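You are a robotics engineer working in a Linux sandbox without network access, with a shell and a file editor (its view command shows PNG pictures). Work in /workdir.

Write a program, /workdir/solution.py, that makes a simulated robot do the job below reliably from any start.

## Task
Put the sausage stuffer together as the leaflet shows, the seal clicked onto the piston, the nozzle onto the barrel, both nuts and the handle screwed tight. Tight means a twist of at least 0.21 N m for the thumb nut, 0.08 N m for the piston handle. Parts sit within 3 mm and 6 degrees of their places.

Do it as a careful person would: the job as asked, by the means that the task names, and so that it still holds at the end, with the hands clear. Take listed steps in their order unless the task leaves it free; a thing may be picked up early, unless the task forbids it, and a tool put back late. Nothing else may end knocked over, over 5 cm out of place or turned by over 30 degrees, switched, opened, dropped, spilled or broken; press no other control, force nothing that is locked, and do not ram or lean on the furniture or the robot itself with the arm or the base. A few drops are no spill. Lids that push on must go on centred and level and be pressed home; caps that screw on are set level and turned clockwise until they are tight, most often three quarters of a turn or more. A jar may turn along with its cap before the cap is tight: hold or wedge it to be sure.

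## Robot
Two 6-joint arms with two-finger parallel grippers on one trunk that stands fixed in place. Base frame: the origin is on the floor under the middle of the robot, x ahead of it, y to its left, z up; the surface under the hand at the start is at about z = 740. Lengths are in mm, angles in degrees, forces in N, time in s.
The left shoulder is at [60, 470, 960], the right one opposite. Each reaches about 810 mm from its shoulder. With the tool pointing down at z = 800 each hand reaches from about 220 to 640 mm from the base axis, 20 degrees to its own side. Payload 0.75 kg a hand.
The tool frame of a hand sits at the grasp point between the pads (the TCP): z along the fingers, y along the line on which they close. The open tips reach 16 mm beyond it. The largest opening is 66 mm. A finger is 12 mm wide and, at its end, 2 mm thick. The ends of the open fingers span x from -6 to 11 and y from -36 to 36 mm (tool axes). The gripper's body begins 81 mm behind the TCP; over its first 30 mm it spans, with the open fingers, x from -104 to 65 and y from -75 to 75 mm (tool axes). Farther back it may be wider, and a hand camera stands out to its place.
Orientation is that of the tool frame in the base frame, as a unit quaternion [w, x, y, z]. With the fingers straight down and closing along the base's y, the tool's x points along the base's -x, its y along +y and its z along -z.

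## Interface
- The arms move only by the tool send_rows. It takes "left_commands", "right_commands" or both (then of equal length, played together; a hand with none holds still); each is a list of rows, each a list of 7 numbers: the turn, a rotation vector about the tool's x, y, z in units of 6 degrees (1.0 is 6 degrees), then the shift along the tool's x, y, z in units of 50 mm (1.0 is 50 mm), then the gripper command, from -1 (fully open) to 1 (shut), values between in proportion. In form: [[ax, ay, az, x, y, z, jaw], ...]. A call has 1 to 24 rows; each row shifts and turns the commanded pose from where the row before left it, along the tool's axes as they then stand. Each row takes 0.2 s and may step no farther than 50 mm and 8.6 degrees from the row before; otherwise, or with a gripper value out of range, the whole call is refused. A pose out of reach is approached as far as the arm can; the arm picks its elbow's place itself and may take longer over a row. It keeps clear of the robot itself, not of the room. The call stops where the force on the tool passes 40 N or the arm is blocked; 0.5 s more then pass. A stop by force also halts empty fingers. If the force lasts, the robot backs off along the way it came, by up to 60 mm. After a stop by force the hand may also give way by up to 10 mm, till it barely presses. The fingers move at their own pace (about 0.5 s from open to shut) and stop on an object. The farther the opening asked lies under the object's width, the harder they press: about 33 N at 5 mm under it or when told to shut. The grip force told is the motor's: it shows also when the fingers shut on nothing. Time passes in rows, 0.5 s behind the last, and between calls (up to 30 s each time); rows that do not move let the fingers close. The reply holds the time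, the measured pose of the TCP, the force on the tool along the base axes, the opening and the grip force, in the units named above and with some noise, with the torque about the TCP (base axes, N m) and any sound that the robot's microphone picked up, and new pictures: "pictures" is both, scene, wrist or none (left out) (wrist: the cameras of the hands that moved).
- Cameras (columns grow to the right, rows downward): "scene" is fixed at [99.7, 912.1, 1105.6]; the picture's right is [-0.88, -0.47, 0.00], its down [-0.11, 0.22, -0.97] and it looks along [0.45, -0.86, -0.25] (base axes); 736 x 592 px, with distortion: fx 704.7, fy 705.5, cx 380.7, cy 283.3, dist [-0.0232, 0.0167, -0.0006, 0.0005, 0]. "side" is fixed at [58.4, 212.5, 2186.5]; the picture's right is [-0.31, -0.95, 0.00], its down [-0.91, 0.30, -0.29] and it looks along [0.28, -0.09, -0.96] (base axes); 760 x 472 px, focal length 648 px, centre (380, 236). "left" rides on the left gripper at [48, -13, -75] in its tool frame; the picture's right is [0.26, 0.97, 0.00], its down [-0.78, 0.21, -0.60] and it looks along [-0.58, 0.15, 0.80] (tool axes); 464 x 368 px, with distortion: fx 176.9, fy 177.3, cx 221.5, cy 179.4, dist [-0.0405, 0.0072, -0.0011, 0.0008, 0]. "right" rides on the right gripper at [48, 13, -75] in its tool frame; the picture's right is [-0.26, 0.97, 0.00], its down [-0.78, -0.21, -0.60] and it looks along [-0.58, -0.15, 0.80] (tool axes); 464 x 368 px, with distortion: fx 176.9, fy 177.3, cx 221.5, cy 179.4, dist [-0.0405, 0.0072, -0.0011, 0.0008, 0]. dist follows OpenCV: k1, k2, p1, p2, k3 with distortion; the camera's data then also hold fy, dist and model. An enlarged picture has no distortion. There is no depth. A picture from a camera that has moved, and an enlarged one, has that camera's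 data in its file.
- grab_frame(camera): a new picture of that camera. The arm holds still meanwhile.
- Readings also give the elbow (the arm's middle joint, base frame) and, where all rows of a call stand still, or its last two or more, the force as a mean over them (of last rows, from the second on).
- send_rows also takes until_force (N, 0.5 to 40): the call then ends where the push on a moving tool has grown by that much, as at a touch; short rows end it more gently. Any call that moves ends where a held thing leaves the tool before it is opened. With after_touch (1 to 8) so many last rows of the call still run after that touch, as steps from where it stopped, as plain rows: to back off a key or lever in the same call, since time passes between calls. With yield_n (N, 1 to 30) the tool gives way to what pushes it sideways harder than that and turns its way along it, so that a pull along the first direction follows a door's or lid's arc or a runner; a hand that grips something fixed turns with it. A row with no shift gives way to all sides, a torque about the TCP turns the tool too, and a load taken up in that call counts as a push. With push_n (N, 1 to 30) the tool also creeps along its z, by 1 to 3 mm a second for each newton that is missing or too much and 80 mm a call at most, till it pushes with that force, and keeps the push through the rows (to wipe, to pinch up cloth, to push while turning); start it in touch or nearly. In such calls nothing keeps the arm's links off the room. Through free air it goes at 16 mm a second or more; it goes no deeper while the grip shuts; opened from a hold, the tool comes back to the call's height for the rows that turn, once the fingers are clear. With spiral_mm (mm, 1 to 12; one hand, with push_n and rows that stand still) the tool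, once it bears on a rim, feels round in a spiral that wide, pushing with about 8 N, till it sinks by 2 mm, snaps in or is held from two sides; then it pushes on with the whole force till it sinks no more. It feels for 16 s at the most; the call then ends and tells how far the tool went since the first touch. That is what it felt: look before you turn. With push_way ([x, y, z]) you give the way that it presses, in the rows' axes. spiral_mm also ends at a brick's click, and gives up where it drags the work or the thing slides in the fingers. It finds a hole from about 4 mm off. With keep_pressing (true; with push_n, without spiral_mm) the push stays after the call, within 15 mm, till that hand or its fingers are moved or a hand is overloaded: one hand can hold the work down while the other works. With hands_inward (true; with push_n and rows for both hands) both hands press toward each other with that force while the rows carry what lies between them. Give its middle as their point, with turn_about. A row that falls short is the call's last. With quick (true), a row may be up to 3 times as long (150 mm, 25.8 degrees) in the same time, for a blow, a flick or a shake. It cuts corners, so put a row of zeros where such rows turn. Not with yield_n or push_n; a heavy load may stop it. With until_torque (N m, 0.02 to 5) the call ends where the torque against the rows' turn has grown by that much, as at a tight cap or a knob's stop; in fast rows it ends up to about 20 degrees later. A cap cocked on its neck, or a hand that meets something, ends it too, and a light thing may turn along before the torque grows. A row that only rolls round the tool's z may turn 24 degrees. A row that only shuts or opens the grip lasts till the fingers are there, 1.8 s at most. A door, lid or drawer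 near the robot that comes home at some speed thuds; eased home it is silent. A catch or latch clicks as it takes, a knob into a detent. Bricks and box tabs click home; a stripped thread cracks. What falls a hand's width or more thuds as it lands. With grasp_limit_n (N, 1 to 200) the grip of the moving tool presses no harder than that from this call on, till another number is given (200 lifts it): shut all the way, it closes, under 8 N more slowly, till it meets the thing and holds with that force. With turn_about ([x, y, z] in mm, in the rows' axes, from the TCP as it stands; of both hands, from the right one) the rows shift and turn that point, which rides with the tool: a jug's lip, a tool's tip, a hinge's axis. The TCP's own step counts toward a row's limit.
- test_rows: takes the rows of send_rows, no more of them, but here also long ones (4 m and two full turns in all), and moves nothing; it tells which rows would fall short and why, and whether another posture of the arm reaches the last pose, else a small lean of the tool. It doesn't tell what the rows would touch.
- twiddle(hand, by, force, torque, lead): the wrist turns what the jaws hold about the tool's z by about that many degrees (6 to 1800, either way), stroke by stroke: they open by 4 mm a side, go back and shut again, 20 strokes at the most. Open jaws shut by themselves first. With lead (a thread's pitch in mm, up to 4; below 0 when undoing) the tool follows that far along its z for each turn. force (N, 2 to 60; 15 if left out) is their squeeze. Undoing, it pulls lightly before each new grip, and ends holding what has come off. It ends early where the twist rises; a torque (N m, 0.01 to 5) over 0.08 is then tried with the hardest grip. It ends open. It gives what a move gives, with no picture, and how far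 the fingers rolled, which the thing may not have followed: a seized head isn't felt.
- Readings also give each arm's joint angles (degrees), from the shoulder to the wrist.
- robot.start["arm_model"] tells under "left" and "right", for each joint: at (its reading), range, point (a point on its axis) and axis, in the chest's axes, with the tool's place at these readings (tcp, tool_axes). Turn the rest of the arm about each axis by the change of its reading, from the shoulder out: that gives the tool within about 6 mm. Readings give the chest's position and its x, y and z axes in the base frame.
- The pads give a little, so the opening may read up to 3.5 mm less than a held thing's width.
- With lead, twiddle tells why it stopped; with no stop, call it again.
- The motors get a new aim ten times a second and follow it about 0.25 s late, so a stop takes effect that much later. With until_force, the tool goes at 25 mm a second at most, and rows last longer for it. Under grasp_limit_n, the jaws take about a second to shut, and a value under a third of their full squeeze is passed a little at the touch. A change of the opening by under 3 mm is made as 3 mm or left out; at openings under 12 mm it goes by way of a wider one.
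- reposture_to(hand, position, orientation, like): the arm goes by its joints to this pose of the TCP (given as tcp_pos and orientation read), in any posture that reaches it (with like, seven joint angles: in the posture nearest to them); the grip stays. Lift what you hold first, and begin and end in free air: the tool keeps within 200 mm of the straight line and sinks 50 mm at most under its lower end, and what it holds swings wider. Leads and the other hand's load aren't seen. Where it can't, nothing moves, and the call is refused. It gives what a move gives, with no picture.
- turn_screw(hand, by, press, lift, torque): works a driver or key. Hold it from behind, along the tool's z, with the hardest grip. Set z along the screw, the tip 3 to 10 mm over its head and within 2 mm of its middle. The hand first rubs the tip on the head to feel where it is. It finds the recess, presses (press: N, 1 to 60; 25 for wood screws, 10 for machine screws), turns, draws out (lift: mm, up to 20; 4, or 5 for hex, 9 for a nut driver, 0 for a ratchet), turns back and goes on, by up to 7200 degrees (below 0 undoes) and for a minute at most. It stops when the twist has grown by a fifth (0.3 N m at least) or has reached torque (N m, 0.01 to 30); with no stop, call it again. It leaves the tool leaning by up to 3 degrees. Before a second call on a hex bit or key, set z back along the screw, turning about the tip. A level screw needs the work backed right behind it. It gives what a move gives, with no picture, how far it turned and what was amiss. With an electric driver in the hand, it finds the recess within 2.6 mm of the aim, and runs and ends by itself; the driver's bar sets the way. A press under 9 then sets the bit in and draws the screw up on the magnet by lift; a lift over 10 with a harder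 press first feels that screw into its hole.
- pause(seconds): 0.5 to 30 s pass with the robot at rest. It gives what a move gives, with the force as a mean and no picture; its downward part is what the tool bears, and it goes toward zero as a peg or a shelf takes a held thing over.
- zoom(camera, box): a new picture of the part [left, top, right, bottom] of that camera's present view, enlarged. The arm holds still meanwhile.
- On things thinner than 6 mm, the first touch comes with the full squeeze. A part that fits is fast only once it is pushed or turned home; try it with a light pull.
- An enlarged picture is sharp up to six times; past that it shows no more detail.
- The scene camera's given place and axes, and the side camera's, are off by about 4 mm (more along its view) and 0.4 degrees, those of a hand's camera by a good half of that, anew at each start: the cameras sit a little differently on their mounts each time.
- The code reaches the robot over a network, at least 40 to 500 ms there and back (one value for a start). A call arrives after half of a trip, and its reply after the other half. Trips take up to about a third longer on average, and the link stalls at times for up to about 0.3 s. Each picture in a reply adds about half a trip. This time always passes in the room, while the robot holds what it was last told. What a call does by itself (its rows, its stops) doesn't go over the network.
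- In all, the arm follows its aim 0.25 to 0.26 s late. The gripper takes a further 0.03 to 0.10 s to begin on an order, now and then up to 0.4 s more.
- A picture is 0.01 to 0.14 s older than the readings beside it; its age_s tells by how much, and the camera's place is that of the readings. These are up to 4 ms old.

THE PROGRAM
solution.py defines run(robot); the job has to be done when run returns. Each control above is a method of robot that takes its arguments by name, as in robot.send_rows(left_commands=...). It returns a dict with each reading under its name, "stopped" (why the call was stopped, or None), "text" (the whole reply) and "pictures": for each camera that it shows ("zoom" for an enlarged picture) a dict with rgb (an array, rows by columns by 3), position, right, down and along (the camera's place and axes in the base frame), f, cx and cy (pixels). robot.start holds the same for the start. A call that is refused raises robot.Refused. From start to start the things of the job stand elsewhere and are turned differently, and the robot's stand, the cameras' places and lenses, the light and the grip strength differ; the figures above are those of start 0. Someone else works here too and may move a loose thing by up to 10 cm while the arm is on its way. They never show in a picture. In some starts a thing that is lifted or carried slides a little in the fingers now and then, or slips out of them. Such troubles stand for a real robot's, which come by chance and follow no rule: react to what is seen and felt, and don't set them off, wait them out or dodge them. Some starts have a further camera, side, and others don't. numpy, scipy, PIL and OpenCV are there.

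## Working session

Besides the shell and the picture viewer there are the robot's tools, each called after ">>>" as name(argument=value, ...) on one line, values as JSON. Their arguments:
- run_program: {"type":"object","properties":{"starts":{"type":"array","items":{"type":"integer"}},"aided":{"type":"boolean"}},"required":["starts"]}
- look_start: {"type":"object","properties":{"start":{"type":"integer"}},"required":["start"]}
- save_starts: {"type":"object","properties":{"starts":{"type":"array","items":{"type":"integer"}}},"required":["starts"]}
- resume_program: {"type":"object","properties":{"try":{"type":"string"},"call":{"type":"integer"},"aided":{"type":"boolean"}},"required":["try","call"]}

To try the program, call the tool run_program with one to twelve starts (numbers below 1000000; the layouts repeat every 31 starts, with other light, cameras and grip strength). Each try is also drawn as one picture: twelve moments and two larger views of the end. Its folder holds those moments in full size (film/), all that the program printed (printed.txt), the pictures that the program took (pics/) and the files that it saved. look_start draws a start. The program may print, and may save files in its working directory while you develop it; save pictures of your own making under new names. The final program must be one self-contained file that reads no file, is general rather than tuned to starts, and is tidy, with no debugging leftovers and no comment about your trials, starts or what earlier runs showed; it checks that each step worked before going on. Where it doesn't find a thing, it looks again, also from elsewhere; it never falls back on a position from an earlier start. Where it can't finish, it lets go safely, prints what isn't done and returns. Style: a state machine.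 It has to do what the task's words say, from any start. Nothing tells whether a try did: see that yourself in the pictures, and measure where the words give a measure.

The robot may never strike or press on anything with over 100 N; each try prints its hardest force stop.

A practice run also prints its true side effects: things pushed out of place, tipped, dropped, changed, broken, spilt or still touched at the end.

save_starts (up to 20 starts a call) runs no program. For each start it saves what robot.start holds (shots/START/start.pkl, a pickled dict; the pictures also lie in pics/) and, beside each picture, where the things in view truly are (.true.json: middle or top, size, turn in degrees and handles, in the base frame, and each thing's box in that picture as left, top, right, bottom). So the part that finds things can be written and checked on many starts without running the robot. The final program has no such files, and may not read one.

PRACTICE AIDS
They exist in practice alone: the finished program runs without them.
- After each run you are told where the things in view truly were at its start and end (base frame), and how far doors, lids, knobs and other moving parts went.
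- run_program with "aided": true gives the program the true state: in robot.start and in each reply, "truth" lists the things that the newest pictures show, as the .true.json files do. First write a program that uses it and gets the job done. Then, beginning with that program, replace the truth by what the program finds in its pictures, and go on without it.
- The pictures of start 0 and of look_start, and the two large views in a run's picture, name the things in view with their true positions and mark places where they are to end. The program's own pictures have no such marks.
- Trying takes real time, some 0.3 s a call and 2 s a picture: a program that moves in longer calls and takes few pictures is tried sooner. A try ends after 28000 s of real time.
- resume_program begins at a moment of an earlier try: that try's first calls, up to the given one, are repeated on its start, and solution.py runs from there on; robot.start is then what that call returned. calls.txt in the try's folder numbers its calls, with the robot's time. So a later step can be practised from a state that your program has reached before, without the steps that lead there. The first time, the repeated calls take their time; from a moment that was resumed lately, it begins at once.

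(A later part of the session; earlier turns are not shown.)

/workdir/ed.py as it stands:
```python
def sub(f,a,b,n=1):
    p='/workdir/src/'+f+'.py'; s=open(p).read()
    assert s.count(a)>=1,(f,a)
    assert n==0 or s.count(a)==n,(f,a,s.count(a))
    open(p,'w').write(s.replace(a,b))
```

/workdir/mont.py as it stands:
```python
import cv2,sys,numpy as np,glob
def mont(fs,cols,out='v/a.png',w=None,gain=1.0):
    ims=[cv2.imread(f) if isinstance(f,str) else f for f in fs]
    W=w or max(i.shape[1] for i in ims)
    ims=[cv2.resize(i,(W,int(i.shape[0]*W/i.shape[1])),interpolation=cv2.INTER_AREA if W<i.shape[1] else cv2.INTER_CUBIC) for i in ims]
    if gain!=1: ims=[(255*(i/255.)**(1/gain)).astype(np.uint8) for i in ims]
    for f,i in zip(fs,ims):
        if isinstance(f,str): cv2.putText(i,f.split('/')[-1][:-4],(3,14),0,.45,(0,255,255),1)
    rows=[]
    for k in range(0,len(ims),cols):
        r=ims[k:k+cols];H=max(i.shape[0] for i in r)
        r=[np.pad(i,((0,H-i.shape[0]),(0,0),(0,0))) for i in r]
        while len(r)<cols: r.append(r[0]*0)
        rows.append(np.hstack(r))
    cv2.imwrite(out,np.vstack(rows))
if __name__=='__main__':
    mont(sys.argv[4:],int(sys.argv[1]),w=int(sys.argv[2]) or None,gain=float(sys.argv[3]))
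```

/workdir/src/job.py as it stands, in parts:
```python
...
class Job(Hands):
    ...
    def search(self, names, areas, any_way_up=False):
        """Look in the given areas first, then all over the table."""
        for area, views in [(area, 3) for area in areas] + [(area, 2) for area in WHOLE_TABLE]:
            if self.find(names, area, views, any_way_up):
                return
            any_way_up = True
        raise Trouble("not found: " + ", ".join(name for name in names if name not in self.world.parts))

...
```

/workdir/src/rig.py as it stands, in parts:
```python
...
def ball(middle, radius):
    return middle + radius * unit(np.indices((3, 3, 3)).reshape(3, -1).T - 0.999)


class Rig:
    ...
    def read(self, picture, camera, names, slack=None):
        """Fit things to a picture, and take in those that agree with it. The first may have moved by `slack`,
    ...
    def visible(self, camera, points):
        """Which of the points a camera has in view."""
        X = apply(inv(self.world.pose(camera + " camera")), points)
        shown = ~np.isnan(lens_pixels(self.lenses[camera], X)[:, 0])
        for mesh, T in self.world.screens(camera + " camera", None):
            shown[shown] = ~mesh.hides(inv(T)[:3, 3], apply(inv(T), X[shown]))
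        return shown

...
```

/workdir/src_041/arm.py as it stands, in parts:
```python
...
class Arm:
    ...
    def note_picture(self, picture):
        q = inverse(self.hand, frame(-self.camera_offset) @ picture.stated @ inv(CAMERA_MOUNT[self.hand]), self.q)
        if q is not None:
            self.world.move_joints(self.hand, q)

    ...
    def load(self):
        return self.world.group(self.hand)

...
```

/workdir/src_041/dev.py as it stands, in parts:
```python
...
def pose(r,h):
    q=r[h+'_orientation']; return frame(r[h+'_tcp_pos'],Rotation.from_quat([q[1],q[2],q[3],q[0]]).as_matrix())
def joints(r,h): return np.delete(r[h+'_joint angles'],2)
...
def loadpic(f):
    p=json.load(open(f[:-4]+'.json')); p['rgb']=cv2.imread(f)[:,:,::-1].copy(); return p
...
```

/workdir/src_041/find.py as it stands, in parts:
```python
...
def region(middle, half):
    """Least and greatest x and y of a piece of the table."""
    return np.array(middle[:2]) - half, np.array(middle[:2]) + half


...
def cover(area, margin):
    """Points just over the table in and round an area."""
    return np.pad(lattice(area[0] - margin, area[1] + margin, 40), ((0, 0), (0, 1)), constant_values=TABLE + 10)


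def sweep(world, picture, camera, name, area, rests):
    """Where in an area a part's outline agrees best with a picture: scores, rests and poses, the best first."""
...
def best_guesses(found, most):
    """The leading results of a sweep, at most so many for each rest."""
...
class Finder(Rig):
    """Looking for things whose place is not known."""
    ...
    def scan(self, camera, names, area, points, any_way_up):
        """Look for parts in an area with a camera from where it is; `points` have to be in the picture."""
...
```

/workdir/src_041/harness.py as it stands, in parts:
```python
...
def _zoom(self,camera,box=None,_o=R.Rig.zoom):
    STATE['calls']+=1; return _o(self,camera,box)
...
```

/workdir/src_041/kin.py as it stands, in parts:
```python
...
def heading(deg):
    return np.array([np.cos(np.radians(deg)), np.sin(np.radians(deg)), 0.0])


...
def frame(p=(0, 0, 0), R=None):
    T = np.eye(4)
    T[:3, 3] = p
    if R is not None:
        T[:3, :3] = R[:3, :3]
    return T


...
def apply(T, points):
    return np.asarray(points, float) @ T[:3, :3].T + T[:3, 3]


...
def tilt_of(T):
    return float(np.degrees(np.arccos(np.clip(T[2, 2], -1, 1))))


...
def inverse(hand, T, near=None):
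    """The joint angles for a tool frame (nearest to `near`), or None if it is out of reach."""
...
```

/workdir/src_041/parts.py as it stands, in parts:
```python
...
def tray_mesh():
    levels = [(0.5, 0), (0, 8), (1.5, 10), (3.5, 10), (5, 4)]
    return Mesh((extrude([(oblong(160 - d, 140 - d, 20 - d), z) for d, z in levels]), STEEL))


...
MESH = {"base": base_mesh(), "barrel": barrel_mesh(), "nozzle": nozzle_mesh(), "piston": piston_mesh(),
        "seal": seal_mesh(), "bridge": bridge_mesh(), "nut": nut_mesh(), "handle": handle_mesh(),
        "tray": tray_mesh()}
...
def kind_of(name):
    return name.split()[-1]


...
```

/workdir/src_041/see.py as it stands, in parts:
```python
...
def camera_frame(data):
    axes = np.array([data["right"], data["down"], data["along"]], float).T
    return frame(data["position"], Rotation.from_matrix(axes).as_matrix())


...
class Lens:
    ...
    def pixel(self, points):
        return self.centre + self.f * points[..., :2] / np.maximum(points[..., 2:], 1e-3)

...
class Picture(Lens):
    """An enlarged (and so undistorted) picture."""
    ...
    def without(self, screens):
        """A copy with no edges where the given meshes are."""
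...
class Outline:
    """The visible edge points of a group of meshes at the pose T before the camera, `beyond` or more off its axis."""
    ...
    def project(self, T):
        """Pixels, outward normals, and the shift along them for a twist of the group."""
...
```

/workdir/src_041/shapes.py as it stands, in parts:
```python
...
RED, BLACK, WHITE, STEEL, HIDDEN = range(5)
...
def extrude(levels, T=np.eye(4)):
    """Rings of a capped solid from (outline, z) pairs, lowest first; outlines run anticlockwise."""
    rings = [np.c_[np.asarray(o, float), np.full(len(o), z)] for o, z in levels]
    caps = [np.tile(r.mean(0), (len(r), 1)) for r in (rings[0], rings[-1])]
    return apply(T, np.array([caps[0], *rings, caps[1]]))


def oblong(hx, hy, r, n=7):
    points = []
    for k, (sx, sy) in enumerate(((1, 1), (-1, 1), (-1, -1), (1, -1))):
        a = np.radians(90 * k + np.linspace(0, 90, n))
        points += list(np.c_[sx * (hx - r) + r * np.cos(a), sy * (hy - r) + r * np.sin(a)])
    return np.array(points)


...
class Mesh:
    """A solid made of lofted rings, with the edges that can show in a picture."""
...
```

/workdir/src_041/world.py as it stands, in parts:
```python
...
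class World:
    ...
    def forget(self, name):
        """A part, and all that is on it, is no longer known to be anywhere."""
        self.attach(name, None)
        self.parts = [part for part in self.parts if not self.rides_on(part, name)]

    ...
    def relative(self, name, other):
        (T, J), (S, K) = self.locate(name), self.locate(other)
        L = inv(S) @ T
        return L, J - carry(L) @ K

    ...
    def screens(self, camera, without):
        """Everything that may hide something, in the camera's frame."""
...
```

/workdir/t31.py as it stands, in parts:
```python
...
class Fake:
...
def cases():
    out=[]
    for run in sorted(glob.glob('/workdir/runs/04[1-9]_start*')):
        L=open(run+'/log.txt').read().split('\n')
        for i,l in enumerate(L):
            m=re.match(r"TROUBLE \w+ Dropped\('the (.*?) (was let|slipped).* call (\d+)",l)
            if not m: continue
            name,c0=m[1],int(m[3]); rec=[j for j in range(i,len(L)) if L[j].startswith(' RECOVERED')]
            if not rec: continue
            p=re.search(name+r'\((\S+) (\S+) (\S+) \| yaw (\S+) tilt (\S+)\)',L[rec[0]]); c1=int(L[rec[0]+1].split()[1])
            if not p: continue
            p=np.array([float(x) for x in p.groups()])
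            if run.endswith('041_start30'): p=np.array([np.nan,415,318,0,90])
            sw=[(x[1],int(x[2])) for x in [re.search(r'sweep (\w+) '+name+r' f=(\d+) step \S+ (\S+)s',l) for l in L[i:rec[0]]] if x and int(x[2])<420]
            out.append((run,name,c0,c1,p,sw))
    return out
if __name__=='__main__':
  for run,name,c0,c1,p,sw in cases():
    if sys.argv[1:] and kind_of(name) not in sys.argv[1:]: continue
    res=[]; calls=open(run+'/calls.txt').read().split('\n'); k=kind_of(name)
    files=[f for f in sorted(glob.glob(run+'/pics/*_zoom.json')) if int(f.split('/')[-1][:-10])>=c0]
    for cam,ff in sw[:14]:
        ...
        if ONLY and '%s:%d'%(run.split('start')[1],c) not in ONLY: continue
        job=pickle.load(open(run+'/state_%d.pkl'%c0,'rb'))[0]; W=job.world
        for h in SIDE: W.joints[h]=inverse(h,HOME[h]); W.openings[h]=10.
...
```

```bash
cd /workdir && cat > e2.py <<'EOF'
from ed import sub
sub('parts','''def tray_mesh():
    levels = [(0.5, 0), (0, 8), (1.5, 10), (3.5, 10), (5, 4)]
    return Mesh((extrude([(oblong(160 - d, 140 - d, 20 - d), z) for d, z in levels]), STEEL))
''','''def tray_rings(levels):
    return extrude([(oblong(160 - inset, 140 - inset, 20 - inset), z) for inset, z in levels])
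''')
sub('parts','''        "tray": tray_mesh()}
''','''        "tray": Mesh((tray_rings([(0.5, 0), (0, 8), (1.5, 10), (3.5, 10), (5, 4)]), STEEL))}
RIM_MESH = Mesh((tray_rings([(-1, 0), (-1, 11), (6, 11), (6, 3)])[1:-1], HIDDEN))
''')
sub('find','''    def suppose(self''','''    def unexplained(self, picture, camera, name):
        """A picture without the edges of the other things that are known."""
        world, eye = self.world, camera + " camera"
        rims = [(RIM_MESH, world.relative(tray, eye)[0]) for tray in TRAYS if tray in world.parts and tray != name]
        return picture.without(world.screens(eye, name) + rims)

    def suppose(self''')
sub('find','''            unscreened = picture.without(world.screens(camera + " camera", name))
            guesses = guesses + best_guesses(sweep(world, unscreened, camera, name, near, rests)[0], 2)''',
'''            found = sweep(world, self.unexplained(picture, camera, name), camera, name, near, rests)[0]
            guesses = guesses + best_guesses(found, 2)''')
sub('find','''sweep(world, picture.without(world.screens(eye, name)), camera, name, area, rests)''','''sweep(world, self.unexplained(picture, camera, name), camera, name, area, rests)''')
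sub('find','''            for _ in range(2):
                if found and''','''            for _ in range(4 if any_way_up else 2):
                if found and''')
EOF
python3 e2.py && sed -n 60,103p src/shapes.py && time python3 t31.py
```

```text
        self.triangles, self.normals, self.colours = triangles[keep], normal[keep], colours[keep]
        edges = np.concatenate(edges) if edges else np.zeros((0, 4, 3))
        surface = np.concatenate(surface) if surface else np.zeros(0, int)
        bend = np.einsum("ij,ij->i", edges[:, 2], edges[:, 3])
        keep = ((np.linalg.norm(edges[:, 1] - edges[:, 0], axis=1) > 1e-6) & (bend < 0.99999)
                & (np.linalg.norm(edges[:, 2:], axis=2).min(1) > 0.5))
        self.edges, self.edge_colours, self.sharp = edges[keep], surface[keep], bend[keep] < 0.8
        corners = self.triangles.reshape(-1, 3)
        self.low, self.high = corners.min(0), corners.max(0)
        self.middle = (self.low + self.high) / 2
        self.radius = float(np.linalg.norm(corners - self.middle, axis=1).max())

    def outline(self, eye, spacing):
        """Points on the creases and contours seen from `eye`, `spacing` (an angle) apart:
        their places, tangents, outward directions, colours and whether they are contours."""
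        a, b, n1, n2 = self.edges.transpose(1, 0, 2)
        view = eye - (a + b) / 2
        front1, front2 = np.einsum("ij,ij->i", n1, view) > 0, np.einsum("ij,ij->i", n2, view) > 0
        contour = front1 != front2
        shown = np.flatnonzero(contour | (self.sharp & front1))
        view = view[shown]
        span = np.linalg.norm(np.cross((b - a)[shown], view), axis=1) / np.einsum("ij,ij->i", view, view)
        span = np.minimum(span, 2.0)
        end = np.cumsum(span)
        at = np.arange(spacing / 2, end[-1] if len(end) else 0, spacing)
        k = np.searchsorted(end, at)
        i = shown[k]
        points = b[i] + (a[i] - b[i]) * ((end[k] - at) / span[k])[:, None]
        return points, unit(b[i] - a[i]), unit(n1[i] + n2[i] + 1e-9), self.edge_colours[i], contour[i]

    def hides(self, eye, points):
        """Which of the points lie behind this solid for the eye."""
        rays = points - eye
        along = np.clip((rays @ (self.middle - eye)) / np.einsum("ij,ij->i", rays, rays), 0, 1)
        near = np.flatnonzero(np.linalg.norm(eye + along[:, None] * rays - self.middle, axis=1) < self.radius)
        hidden = np.zeros(len(points), bool)
        corners = self.triangles - eye
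        corners = corners[np.einsum("ij,ij->i", self.normals, corners[:, 0]) < -1e-6]
        if len(near) and len(corners):
            M = np.linalg.inv(corners.transpose(0, 2, 1)).astype(np.float32)
            r = rays[near].T.astype(np.float32)
            u, v, w = M[:, 0] @ r, M[:, 1] @ r, M[:, 2] @ r
            hidden[near] = ((np.minimum(np.minimum(u, v), w) >= 0) & (u + v + w > 1)).any(0)
        return hidden
041_start11 nozzle | 150r v0.6 ok/t6
041_start11 bridge | 430r v0.5 ok/t0
041_start12 seal | 174l v0.7 ok/t0
041_start12 seal | 207r v0.0 -, 211r v0.0 -, 213r v0.0 -, 217l v1.0 ok/t0, 219l v1.0 MISS, 221l v1.0 ok/t0
041_start12 bridge | 423l v0.5 ok/t0
041_start13 second nut | 520r v1.0 ok/t0
041_start13 second nut | 543r v1.0 ok/t0
041_start15 piston | 308r v0.6 FALSE223/t100
041_start15 bridge | 387r v0.7 ok/t0
041_start20 second nut | 544l v1.0 ok/t0
041_start21 bridge | 287r v0.6 ok/t9, 291r v0.6 ok/t0
041_start23 barrel | 116l v0.4 -, 120l v0.5 ok/t0, 127l v0.4 -, 134r v0.1 -, 138r v0.0 -, 144l v0.7 MISS, 148l v0.7 MISS, 154r v0.0 -, 159r v0.0 -, 165l v0.0 -, 170l v1.0 MISS, 176r v0.0 -, 181r v0.0 -, 189r v0.0 -
041_start23 bridge | 476r v0.6 ok/t0
041_start26 seal | 214r v0.9 MISS
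041_start26 bridge | 368r v0.6 ok/t0
041_start27 seal | 194r v0.1 ok/t0
041_start27 second nut | 532r v0.3 -, 538r v0.3 -, 543r v1.0 ok/t180, 548l v0.3 -, 552l v0.0 -, 556l v0.0 -, 561l v0.0 -, 566r v0.6 MISS, 570r v1.0 ok/t0
041_start30 barrel | 179l v1.0 MISS, 184l v1.0 MISS, 189r v0.1 -, 194r v0.1 -, 198r v0.0 -, 204l v0.6 -, 209l v0.6 -, 215r v0.0 -, 219r v0.0 -, 225l v0.0 -, 230l v0.9 ok/t85, 237r v0.0 -, 241r v0.0 -, 250r v0.0 -
real	1m20.964s
user	2m39.108s
sys	0m1.190s
```

```bash
cd /workdir && rm -f /tmp/off/ov/*; python3 t31.py piston 15:308 2>&1 | cut -c1-170; ./m.sh /tmp/off 4 400 $(ls /tmp/off/ov | sed 's/.jpg//' | head -16 | sed 's/^0*//') 2>&1 | tail -1; cat m.sh
```

```text
  pic 1 sweep right piston f=295 step 14.9 0.1s: 1.16 (602 -231); 1.08 (362 -202); 1.04 (444 -438)
  pic 2 sweep right piston f=700 step 6.8 0.1s: 1.46 (656 -249); 1.44 (644 -450); 0.56 (686 -426)
  pic 3 try right piston tilt100 level f=700 score 0.50 n247 s4.5 (640.5 -242.2 780.3 | yaw 170.5 tilt 98.8)
  pic 4 try right piston tilt100 lean f=700 score 0.56 n233 s6.0 (627.6 -239.3 801.3 | yaw 174.2 tilt 105.4)
  pic 5 try right piston tilt100 level f=700 score 0.51 n291 s3.4 (652.0 -255.7 777.9 | yaw 16.2 tilt 98.7)
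  pic 6 try right piston tilt100 lean f=700 score 0.45 n304 s3.2 (649.2 -256.6 784.3 | yaw 20.0 tilt 102.0)
  pic 7 try right piston tilt100 level f=700 score 0.37 n221 s1.3 (647.0 -444.3 778.6 | yaw -145.9 tilt 100.1)
  pic 8 try right piston tilt100 lean f=700 score 0.53 n293 s3.3 (641.3 -442.3 779.7 | yaw -173.6 tilt 103.8)
  pic 9 sweep right piston f=549 step 8.0 0.1s: 0.88 (348 -204); 0.50 (388 -388); 0.46 (410 -190)
  pic 10 try right piston tilt100 level f=549 score 0.35 n322 s2.1 (363.1 -217.8 782.1 | yaw 102.6 tilt 100.0)
  pic 11 try right piston tilt100 lean f=549 score 0.26 n309 s2.1 (366.3 -218.0 792.3 | yaw 100.9 tilt 106.0)
  pic 12 try right piston tilt100 level f=549 score 0.35 n324 s2.9 (363.9 -218.9 782.0 | yaw 110.2 tilt 99.6)
  pic 13 try right piston tilt100 lean f=549 score 0.39 n321 s3.0 (361.9 -219.9 775.8 | yaw 120.0 tilt 96.2)
  pic 14 sweep right piston f=498 step 8.8 0.1s: 1.03 (422 -220); 1.00 (454 -451); 0.57 (468 -303)
  pic 15 try right piston tilt100 level f=498 score 0.35 n332 s1.6 (445.9 -452.2 782.7 | yaw -80.5 tilt 100.0)
  pic 16 try right piston tilt100 lean f=498 score 0.26 n303 s2.2 (440.9 -453.0 785.0 | yaw -142.2 tilt 101.9)
  pic 17 try right piston tilt100 level f=498 score 0.48 n257 s1.0 (421.9 -214.5 782.3 | yaw 104.5 tilt 99.9)
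  pic 18 try right piston tilt100 lean f=498 score 0.46 n245 s1.3 (421.0 -215.0 779.6 | yaw 145.5 tilt 98.3)
  pic 19 try right piston tilt100 level f=498 score 0.31 n298 s0.9 (442.8 -454.6 782.3 | yaw -101.0 tilt 100.1)
  pic 20 try right piston tilt100 lean f=498 score 0.30 n277 s1.5 (442.3 -455.5 782.6 | yaw -123.2 tilt 100.6)
  pic 21 sweep right piston f=662 step 7.5 0.1s: 0.61 (560 -71); 0.42 (674 14); 0.39 (527 -177)
  pic 22 try right piston tilt100 level f=662 score 0.13 n184 s3.9 (577.5 -11.3 778.9 | yaw 35.6 tilt 100.5)
  pic 23 try right piston tilt100 lean f=662 score 0.12 n173 s3.8 (569.5 -6.8 777.8 | yaw 29.6 tilt 99.3)
  pic 24 try right piston tilt0 level f=662 score 0.20 n120 s2.0 (546.2 -61.4 739.9 | yaw 22.7 tilt 0.0)
  pic 25 try right piston tilt0 lean f=662 score 0.20 n186 s2.7 (548.5 -79.9 739.1 | yaw 46.3 tilt 8.2)
  pic 26 try right piston tilt0 level f=662 score 0.17 n127 s1.8 (548.0 -62.7 740.0 | yaw 7.1 tilt 0.0)
  pic 27 try right piston tilt0 lean f=662 score 0.20 n114 s2.0 (549.9 -64.2 740.3 | yaw 5.7 tilt 3.1)
041_start15 piston | 308r v0.6 -
#!/bin/bash
# m.sh rundir cols width pic...
d=$1; c=$2; w=$3; shift 3; fs=""
for n in "$@"; do fs="$fs $(printf "%s/ov/%03d.jpg" $d $n)"; done
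python3 /workdir/mont.py $c $w 1 $fs
```

View /workdir/v/a.png

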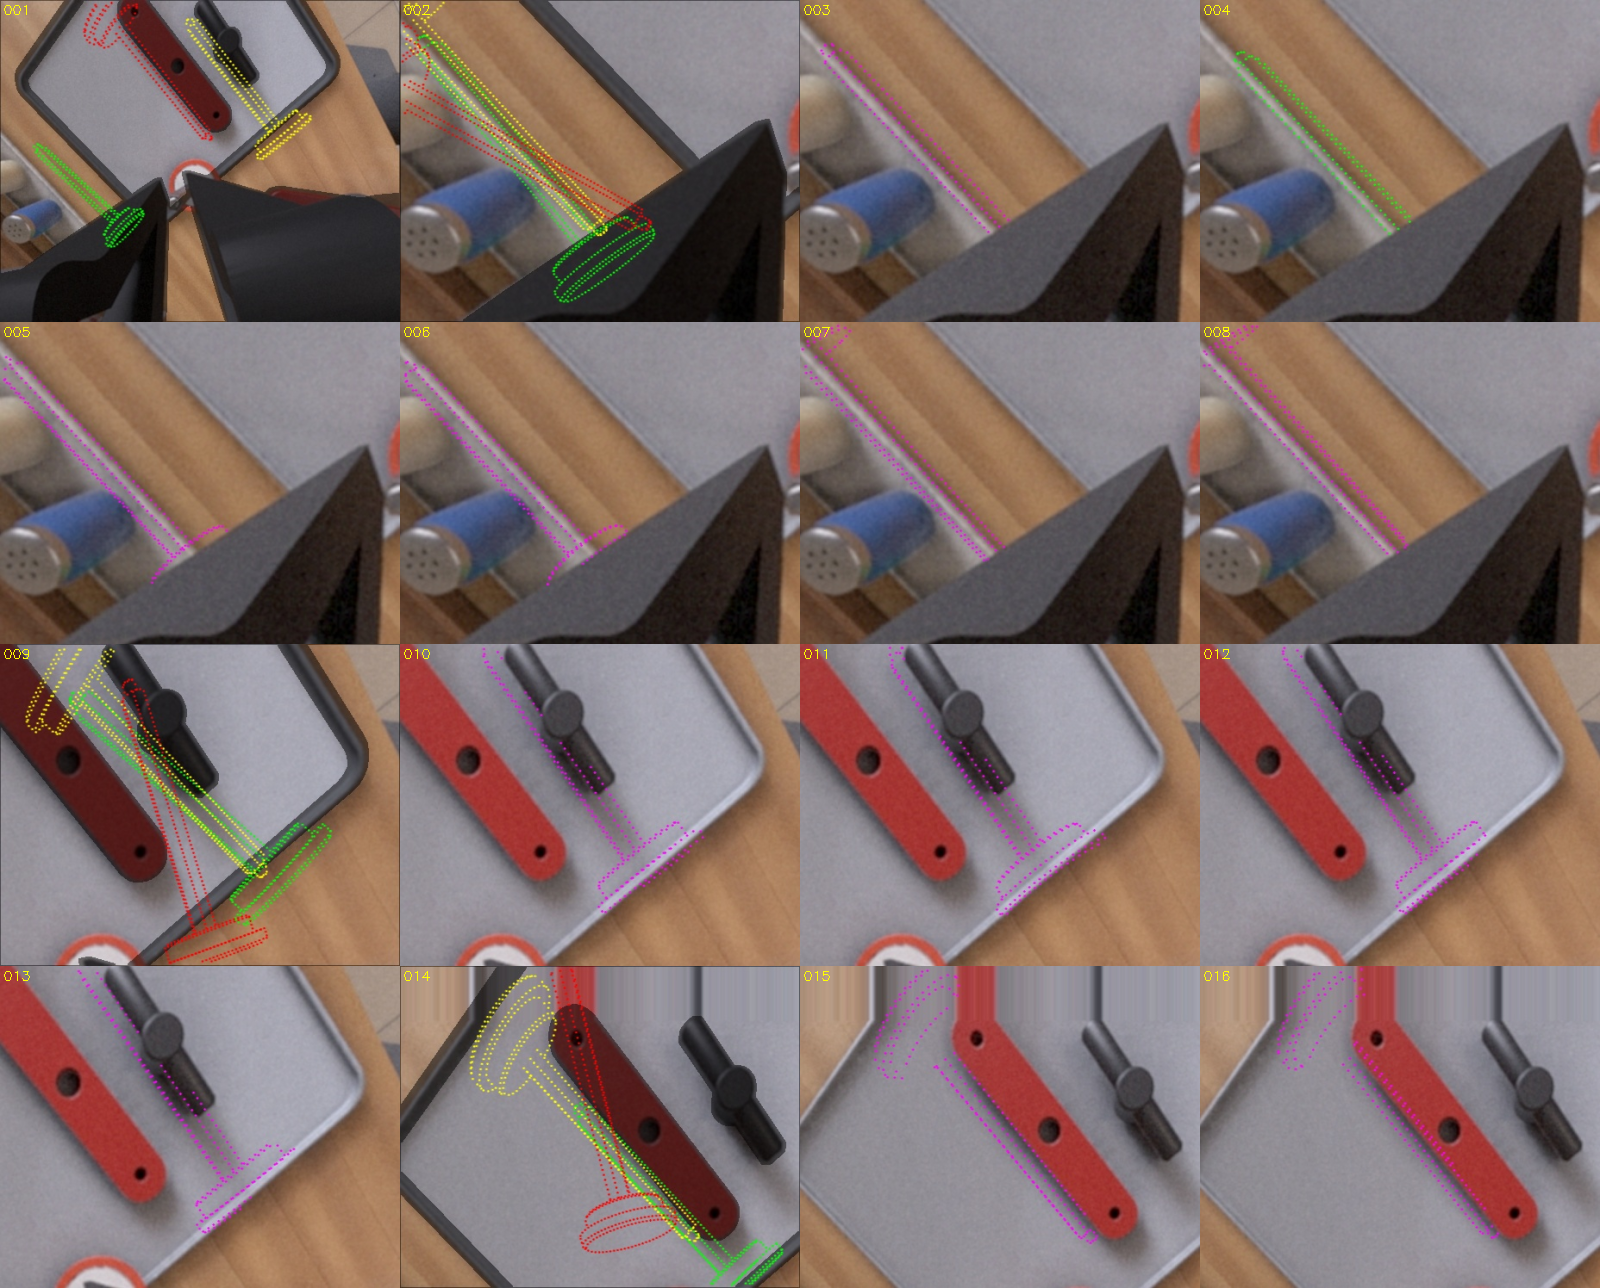

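```bash
cd /workdir && cat > t33.py <<'EOF'
# offline replay of the survey's overview pictures; every part searched with all rests
import sys
K,N=int(sys.argv[1]),int(sys.argv[2]); ANY=len(sys.argv)>3; sys.argv=sys.argv[:1]
exec(open('/workdir/t31.py').read().split("if __name__=='__main__':\n  for run")[0])
tot=Counter(); scores=[]
for run in sorted(glob.glob('/workdir/runs/0[34][019]_start*'))[K::N]:
    if not os.path.exists(run+'/log.txt'): continue
    L=open(run+'/log.txt').read().split('\n')
    i=[j for j,l in enumerate(L) if l.startswith('STATE BASE')]
    if not i or any(l.startswith('TROUBLE') for l in L[:i[0]]): continue
    c1=int(L[i[0]-1].split()[1])
    sw=[(x[1],x[2],int(x[3])) for x in [re.search(r'sweep (left|right) (barrel|piston) f=(\d+) step',l) for l in L[:i[0]]] if x and int(x[3])<420]
    for cam,first,ff in sw[:3]:
        fs=[f for f in sorted(glob.glob(run+'/pics/*_zoom.json')) if abs(json.load(open(f))['f']-ff)<.6 and int(f.split('/')[-1][:-10])<c1]
        for f in fs[:1]:
          d=loadpic(f[:-5]+'.png'); hand='left' if first=='barrel' else 'right'
          for name in BESIDE[hand]:
            try: job=pickle.load(open(run+'/state_%d.pkl'%c1,'rb'))[0]
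            except Exception as e: break
            W=job.world; k=kind_of(name); T=W.pose(name); mid=apply(T,MESH[k].middle)
            for h in SIDE: W.joints[h]=inverse(h,HOME[h]); W.openings[h]=66.
            q=inverse(cam,frame(-job.arms[cam].camera_offset)@camera_frame(d)@inv(CAMERA_MOUNT[cam]))
            if q is None: break
            job.arms[cam].q=q; job.arms[cam].note_picture(Picture(d))
            area=region(W.pose(hand+' tray')[:2,3]-(10,45*SIDE[hand]),(190,205))
            pts=apply(T,PART_POINTS[k]); 
            for n in (BESIDE[hand][BESIDE[hand].index(name):] if not ANY else [name]): W.forget(n)
            uv=Picture(d).pixel(apply(inv(W.pose(cam+' camera')),pts))
            vis=(job.visible(cam,pts)&(uv>0).all(1)&(uv<d['rgb'].shape[1::-1]).all(1)).mean()
            job.robot=Fake(job,cam,d); job.scan(cam,[name],area,cover(area,20),ANY)
            if name in W.parts:
                e=np.linalg.norm(apply(W.pose(name),MESH[k].middle)[:2]-mid[:2]); r='ok' if e<20 and abs(tilt_of(W.pose(name))-tilt_of(T))<20 else 'FALSE'
            else: r='MISS' if vis>.8 else '-'
            tot[r]+=1
            if r in('MISS','FALSE'): print(run[-11:],f.split('/')[-1][:-10],name,r,'v%.1f'%vis,end=' | ',flush=True)
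print(); print(dict(tot))
EOF
cat > both.sh <<'EOF'
#!/bin/bash
export OMP_NUM_THREADS=1 OPENBLAS_NUM_THREADS=1
s=$1; shift
python3 $s 0 2 "$@" > /tmp/a0.txt 2>&1 & python3 $s 1 2 "$@" > /tmp/a1.txt 2>&1; wait; cat /tmp/a0.txt /tmp/a1.txt
EOF
chmod +x both.sh; time ./both.sh t33.py; time ./both.sh t33.py any
```

```text
039_start19 035 piston MISS v1.0 | 040_start12 020 barrel MISS v1.0 | 040_start12 028 barrel MISS v1.0 | 040_start12 028 first nut MISS v1.0 | 040_start15 020 barrel MISS v0.9 | 040_start15 036 piston MISS v1.0 | 040_start15 036 bridge MISS v1.0 | 040_start15 036 handle MISS v1.0 | 040_start21 020 barrel MISS v1.0 | 040_start21 020 first nut MISS v1.0 | 040_start21 042 second nut MISS v1.0 | 040_start28 049 second nut MISS v1.0 | 041_start15 021 barrel MISS v1.0 | 041_start15 038 handle MISS v1.0 | 041_start21 019 barrel MISS v1.0 | 041_start21 019 first nut MISS v1.0 | 041_start29 026 barrel MISS v1.0 | 041_start29 026 first nut MISS v1.0 | 
{'ok': 58, '-': 9, 'MISS': 18}
/039_start9 033 handle MISS v1.0 | 040_start27 018 barrel MISS v1.0 | 040_start29 026 barrel MISS v1.0 | 040_start29 026 first nut MISS v1.0 | 041_start13 014 barrel MISS v1.0 | 041_start20 021 barrel MISS v1.0 | 041_start23 017 first nut MISS v1.0 | 041_start27 019 barrel MISS v1.0 | 041_start30 018 barrel MISS v1.0 | 
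{'ok': 55, 'MISS': 9, '-': 7}
040_start12 020 barrel MISS v1.0 | 040_start12 028 barrel MISS v1.0 | 040_start15 020 barrel MISS v0.9 | 040_start15 036 piston MISS v1.0 | 040_start15 036 bridge MISS v1.0 | 040_start15 036 handle MISS v1.0 | 040_start21 020 barrel MISS v1.0 | 041_start12 020 barrel MISS v1.0 | 041_start15 021 barrel MISS v1.0 | 041_start15 038 handle MISS v1.0 | 041_start21 019 barrel MISS v1.0 | 041_start29 026 barrel MISS v1.0 | 041_start29 026 first nut MISS v1.0 | 
{'ok': 61, '-': 11, 'MISS': 13}
/039_start9 033 handle MISS v1.0 | 040_start27 018 barrel MISS v1.0 | 040_start29 026 barrel MISS v1.0 | 040_start29 026 first nut MISS v1.0 | 041_start13 014 barrel MISS v1.0 | 041_start20 021 barrel MISS v1.0 | 041_start27 019 barrel MISS v1.0 | 041_start30 018 barrel MISS v1.0 | 
{'ok': 55, '-': 8, 'MISS': 8}
real	0m54.053s
user	1m37.951s
sys	0m3.107s

real	2m25.181s
user	4m21.802s
sys	0m2.418s
```

```bash
cd /workdir && python3 - <<'EOF'
s=open('t33.py').read()
s=s.replace("job.robot=Fake(job,cam,d); job.scan(cam,[name],area,cover(area,20),ANY)","job.robot=Fake(job,cam,d); WHY.clear(); TRUE[0]=mid; job.scan(cam,[name],area,cover(area,20),ANY)")
s=s.replace("'v%.1f'%vis,end=' | ',flush=True)","'v%.1f'%vis,' '.join(WHY[:6]),flush=True)")
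s=s.replace("tot=Counter()","""WHY=[]; TRUE=[None]
def _tp(self,picture,camera,name,rest,T,step,slack,_o=F.Finder.try_pose):
    f=_o(self,picture,camera,name,rest,T,step,slack)
    if np.linalg.norm(apply(self.world.pose(camera+' camera')@f.pose,MESH[kind_of(name)].middle)-TRUE[0])<20: WHY.append('%.2f/n%d/s%.1f'%(f.score,f.count,f.surprise))
    return f
F.Finder.try_pose=_tp
def _fa(*a,_o=F.facing):
    r=_o(*a); WHY.append('face%s'%r); return r
F.facing=_fa
tot=Counter()""")
open('t33.py','w').write(s)
EOF
./both.sh t33.py
```

```text
039_start19 035 piston MISS v1.0 0.54/n468/s0.7 0.53/n468/s0.5
040_start12 020 barrel MISS v1.0 faceNone faceNone 0.61/n501/s1.7 faceNone 0.61/n501/s1.3 faceNone
040_start12 028 barrel MISS v1.0 faceNone faceNone 0.57/n638/s0.7 faceNone 0.55/n636/s0.4
040_start12 028 first nut MISS v1.0 0.29/n99/s0.6 0.31/n100/s0.7
040_start15 020 barrel MISS v0.9 0.46/n457/s1.6 0.45/n456/s1.2
040_start15 036 piston MISS v1.0 0.50/n439/s1.1 0.50/n442/s1.1
040_start15 036 bridge MISS v1.0 0.69/n281/s0.5 0.70/n279/s0.6
040_start15 036 handle MISS v1.0 
040_start21 020 barrel MISS v1.0 faceNone faceNone
040_start21 020 first nut MISS v1.0 0.40/n92/s3.2
040_start21 042 second nut MISS v1.0 0.37/n104/s0.5 0.37/n110/s0.6
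040_start28 049 second nut MISS v1.0 0.50/n99/s4.2 0.45/n107/s4.0
041_start15 021 barrel MISS v1.0 0.43/n504/s1.8 0.44/n504/s1.5
041_start15 038 handle MISS v1.0 
041_start21 019 barrel MISS v1.0 faceNone faceNone
041_start21 019 first nut MISS v1.0 0.51/n93/s3.0 0.37/n88/s3.0
041_start29 026 barrel MISS v1.0 0.49/n572/s0.5 0.49/n577/s0.4
041_start29 026 first nut MISS v1.0 0.46/n107/s1.4 0.50/n110/s1.6

{'ok': 58, '-': 9, 'MISS': 18}
/039_start9 033 handle MISS v1.0 0.14/n257/s2.2
040_start27 018 barrel MISS v1.0 faceNone faceNone 0.57/n619/s1.0 faceNone 0.57/n619/s0.8 faceNone
040_start29 026 barrel MISS v1.0 faceNone faceNone 0.51/n649/s0.7 0.53/n649/s0.6
040_start29 026 first nut MISS v1.0 0.46/n107/s1.2 0.46/n106/s1.1
041_start13 014 barrel MISS v1.0 0.37/n477/s3.4 0.36/n486/s2.8
041_start20 021 barrel MISS v1.0 faceNone faceNone faceNone faceNone
041_start23 017 first nut MISS v1.0 0.19/n99/s1.3 0.19/n100/s1.2
041_start27 019 barrel MISS v1.0 faceNone faceNone 0.55/n496/s1.3 0.53/n488/s1.2
041_start30 018 barrel MISS v1.0 faceNone 0.49/n492/s1.4 0.51/n489/s1.4

{'ok': 55, 'MISS': 9, '-': 7}
```

```bash
cd /workdir && cat > t34.py <<'EOF'
# collect sweep test cases: (world, picture data, camera, name, area, true middle)
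import sys
sys.argv=sys.argv[:1]
exec(open('/workdir/t31.py').read().split("if __name__=='__main__':\n  for run")[0])
out=[]
def prep(job,cam,d,op):
    W=job.world
    for h in SIDE: W.joints[h]=inverse(h,HOME[h]); W.openings[h]=op
    q=inverse(cam,frame(-job.arms[cam].camera_offset)@camera_frame(d)@inv(CAMERA_MOUNT[cam]))
    if q is None: return False
    job.arms[cam].q=q; job.arms[cam].note_picture(Picture(d)); return True
for run in sorted(glob.glob('/workdir/runs/0[34][019]_start*')):
    if not os.path.exists(run+'/log.txt'): continue
    L=open(run+'/log.txt').read().split('\n')
    i=[j for j,l in enumerate(L) if l.startswith('STATE BASE')]
    if not i or any(l.startswith('TROUBLE') for l in L[:i[0]]): continue
    c1=int(L[i[0]-1].split()[1])
    sw=[(x[1],x[2],int(x[3])) for x in [re.search(r'sweep (left|right) (barrel|piston) f=(\d+) step',l) for l in L[:i[0]]] if x and int(x[3])<420]
    for cam,first,ff in sw[:3]:
        fs=[f for f in sorted(glob.glob(run+'/pics/*_zoom.json')) if abs(json.load(open(f))['f']-ff)<.6 and int(f.split('/')[-1][:-10])<c1]
        for f in fs[:1]:
          d=loadpic(f[:-5]+'.png'); hand='left' if first=='barrel' else 'right'
          for name in BESIDE[hand]:
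            try: job=pickle.load(open(run+'/state_%d.pkl'%c1,'rb'))[0]
            except Exception as e: break
            W=job.world; k=kind_of(name); T=W.pose(name); mid=apply(T,MESH[k].middle)
            if not prep(job,cam,d,66.): break
            area=region(W.pose(hand+' tray')[:2,3]-(10,45*SIDE[hand]),(190,205)); pts=apply(T,PART_POINTS[k]); W.forget(name)
            uv=Picture(d).pixel(apply(inv(W.pose(cam+' camera')),pts))
            vis=(job.visible(cam,pts)&(uv>0).all(1)&(uv<d['rgb'].shape[1::-1]).all(1)).mean()
            if vis>.85: out.append(('s',run[-11:],job,d,cam,name,area,mid))
for run,name,c0,c1,p,sw in cases():
    k=kind_of(name); files=[f for f in sorted(glob.glob(run+'/pics/*_zoom.json')) if int(f.split('/')[-1][:-10])>=c0]
    for cam,ff in sw[:14]:
        while files and abs(json.load(open(files[0]))['f']-ff)>.6: files.pop(0)
        if not files: break
        f=files.pop(0); d=loadpic(f[:-5]+'.png')
        job=pickle.load(open(run+'/state_%d.pkl'%c0,'rb'))[0]; W=job.world
        if not prep(job,cam,d,10.): continue
        mid=np.array([*p[1:3],780]) if np.isnan(p[0]) else p[:3]+[0,0,MESH[k].middle[2]*(p[4]<45)]
        if k=='nozzle': mid=mid+50*heading(p[3])
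        pts=ball(mid,MESH[k].radius*.7); uv=Picture(d).pixel(apply(inv(W.pose(cam+' camera')),pts))
        vis=(job.visible(cam,pts)&(uv>0).all(1)&(uv<d['rgb'].shape[1::-1]).all(1)).mean()
        if vis>.55: out.append(('d',run[-7:]+':'+f.split('/')[-1][:-10],job,d,cam,name,region(mid+[30,-20,0],(140,140)),mid))
pickle.dump(out,open('/tmp/sweeps.pkl','wb')); print(len(out),Counter(o[0] for o in out))
EOF
python3 t34.py; cat > t35.py <<'EOF'
import sys
K,N,VAR=int(sys.argv[1]),int(sys.argv[2]),sys.argv[3:]; sys.argv=sys.argv[:1]
exec(open('/workdir/t31.py').read().split("if __name__=='__main__':\n  for run")[0])
import see
if 'sat' in VAR or 'sat2' in VAR:
    of=Picture.field; cap=0.8 if 'sat' in VAR else 0.5
    def field(s,level,_o=of):
        if not getattr(s,'raw',0) and level>0:
            if ('s',level) not in s.fields:
                s.raw=1; m=_o(s,level); s.raw=0; s.fields['s',level]=(m/np.sqrt(1+abs(m/cap)**2)).astype(np.complex64)
            return s.fields['s',level]
        return _o(s,level)
    Picture.field=field
if 'dir' in VAR or 'dir1' in VAR:
    oe=Outline.even
    def even(s,T,reach):
        oe(s,T,reach); n=(s.project(T)[1]@[1,1j])**2
        s.shares=s.shares/((((1+(n[:,None]*n.conj()).real)/2)**4)@s.shares)**(.5 if 'dir' in VAR else .9); return s
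    Outline.even=even
res={'s':[],'d':[]}; bad=[]
for tag,run,job,d,cam,name,area,mid in pickle.load(open('/tmp/sweeps.pkl','rb'))[K::N]:
    mesh=MESH[kind_of(name)]
    found,_=F.sweep(job.world,job.unexplained(Picture(d),cam,name),cam,name,area,RESTS[kind_of(name)])
    r=0
    while found and r<9:
        m=np.array([apply(T,mesh.middle) for _,_,T in found]); here=np.linalg.norm(m-m[0],axis=1)<10+min(mesh.radius/3,20)
        if np.linalg.norm(m[0]-mid)<12+mesh.radius/3: break
        found=[o for o,h in zip(found,here) if not h]; r+=1
    if not found: r=9
    res[tag].append(r)
    if r>1: bad.append('%s %s %d'%(run,name,r))
print(VAR,{t:np.bincount(np.minimum(v,4),minlength=5).tolist() for t,v in res.items()},'; '.join(bad))
EOF
for v in none sat sat2 dir "sat dir" "sat2 dir1"; do ./both.sh t35.py $v; done
```

```text
156 Counter({'s': 131, 'd': 25})
['none'] {'s': [59, 4, 2, 1, 0], 'd': [8, 2, 0, 1, 1]} /039_start9 handle 2; 041_start15 handle 3; 041_start21 barrel 2; start26:214 seal 9; start27:570 second nut 3
['none'] {'s': [58, 6, 0, 0, 1], 'd': [11, 0, 0, 0, 2]} 040_start12 first nut 9; start15:308 piston 9; start27:566 second nut 7
['sat'] {'s': [61, 3, 1, 0, 1], 'd': [9, 1, 0, 1, 1]} /039_start9 handle 2; 041_start12 first nut 5; start26:214 seal 9; start27:570 second nut 3
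['sat'] {'s': [57, 7, 0, 0, 1], 'd': [10, 0, 1, 0, 2]} 040_start12 first nut 9; start15:308 piston 9; start27:566 second nut 7; start30:230 barrel 2
['sat2'] {'s': [61, 3, 0, 1, 1], 'd': [9, 1, 0, 1, 1]} /039_start9 handle 3; 041_start12 first nut 6; start26:214 seal 9; start27:570 second nut 3
['sat2'] {'s': [58, 4, 2, 0, 1], 'd': [10, 0, 1, 0, 2]} 040_start12 barrel 2; 040_start12 first nut 9; 040_start15 handle 2; start15:308 piston 9; start27:566 second nut 7; start30:230 barrel 2
['dir'] {'s': [62, 3, 1, 0, 0], 'd': [9, 2, 0, 0, 1]} 041_start15 handle 2; start26:214 seal 9
['dir'] {'s': [61, 4, 0, 0, 0], 'd': [11, 0, 0, 0, 2]} start15:308 piston 9; start27:566 second nut 5
['sat', 'dir'] {'s': [63, 2, 1, 0, 0], 'd': [8, 1, 2, 0, 1]} 041_start12 first nut 2; start21:287 bridge 2; start26:214 seal 9; start27:570 second nut 2
['sat', 'dir'] {'s': [62, 3, 0, 0, 0], 'd': [11, 0, 0, 0, 2]} start15:308 piston 9; start27:566 second nut 4
['sat2', 'dir1'] {'s': [62, 3, 0, 0, 1], 'd': [8, 1, 2, 0, 1]} 041_start12 first nut 4; start21:287 bridge 2; start26:214 seal 9; start27:570 second nut 2
['sat2', 'dir1'] {'s': [63, 2, 0, 0, 0], 'd': [10, 0, 0, 1, 2]} start15:308 piston 9; start27:566 second nut 3; start30:230 barrel 4
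```

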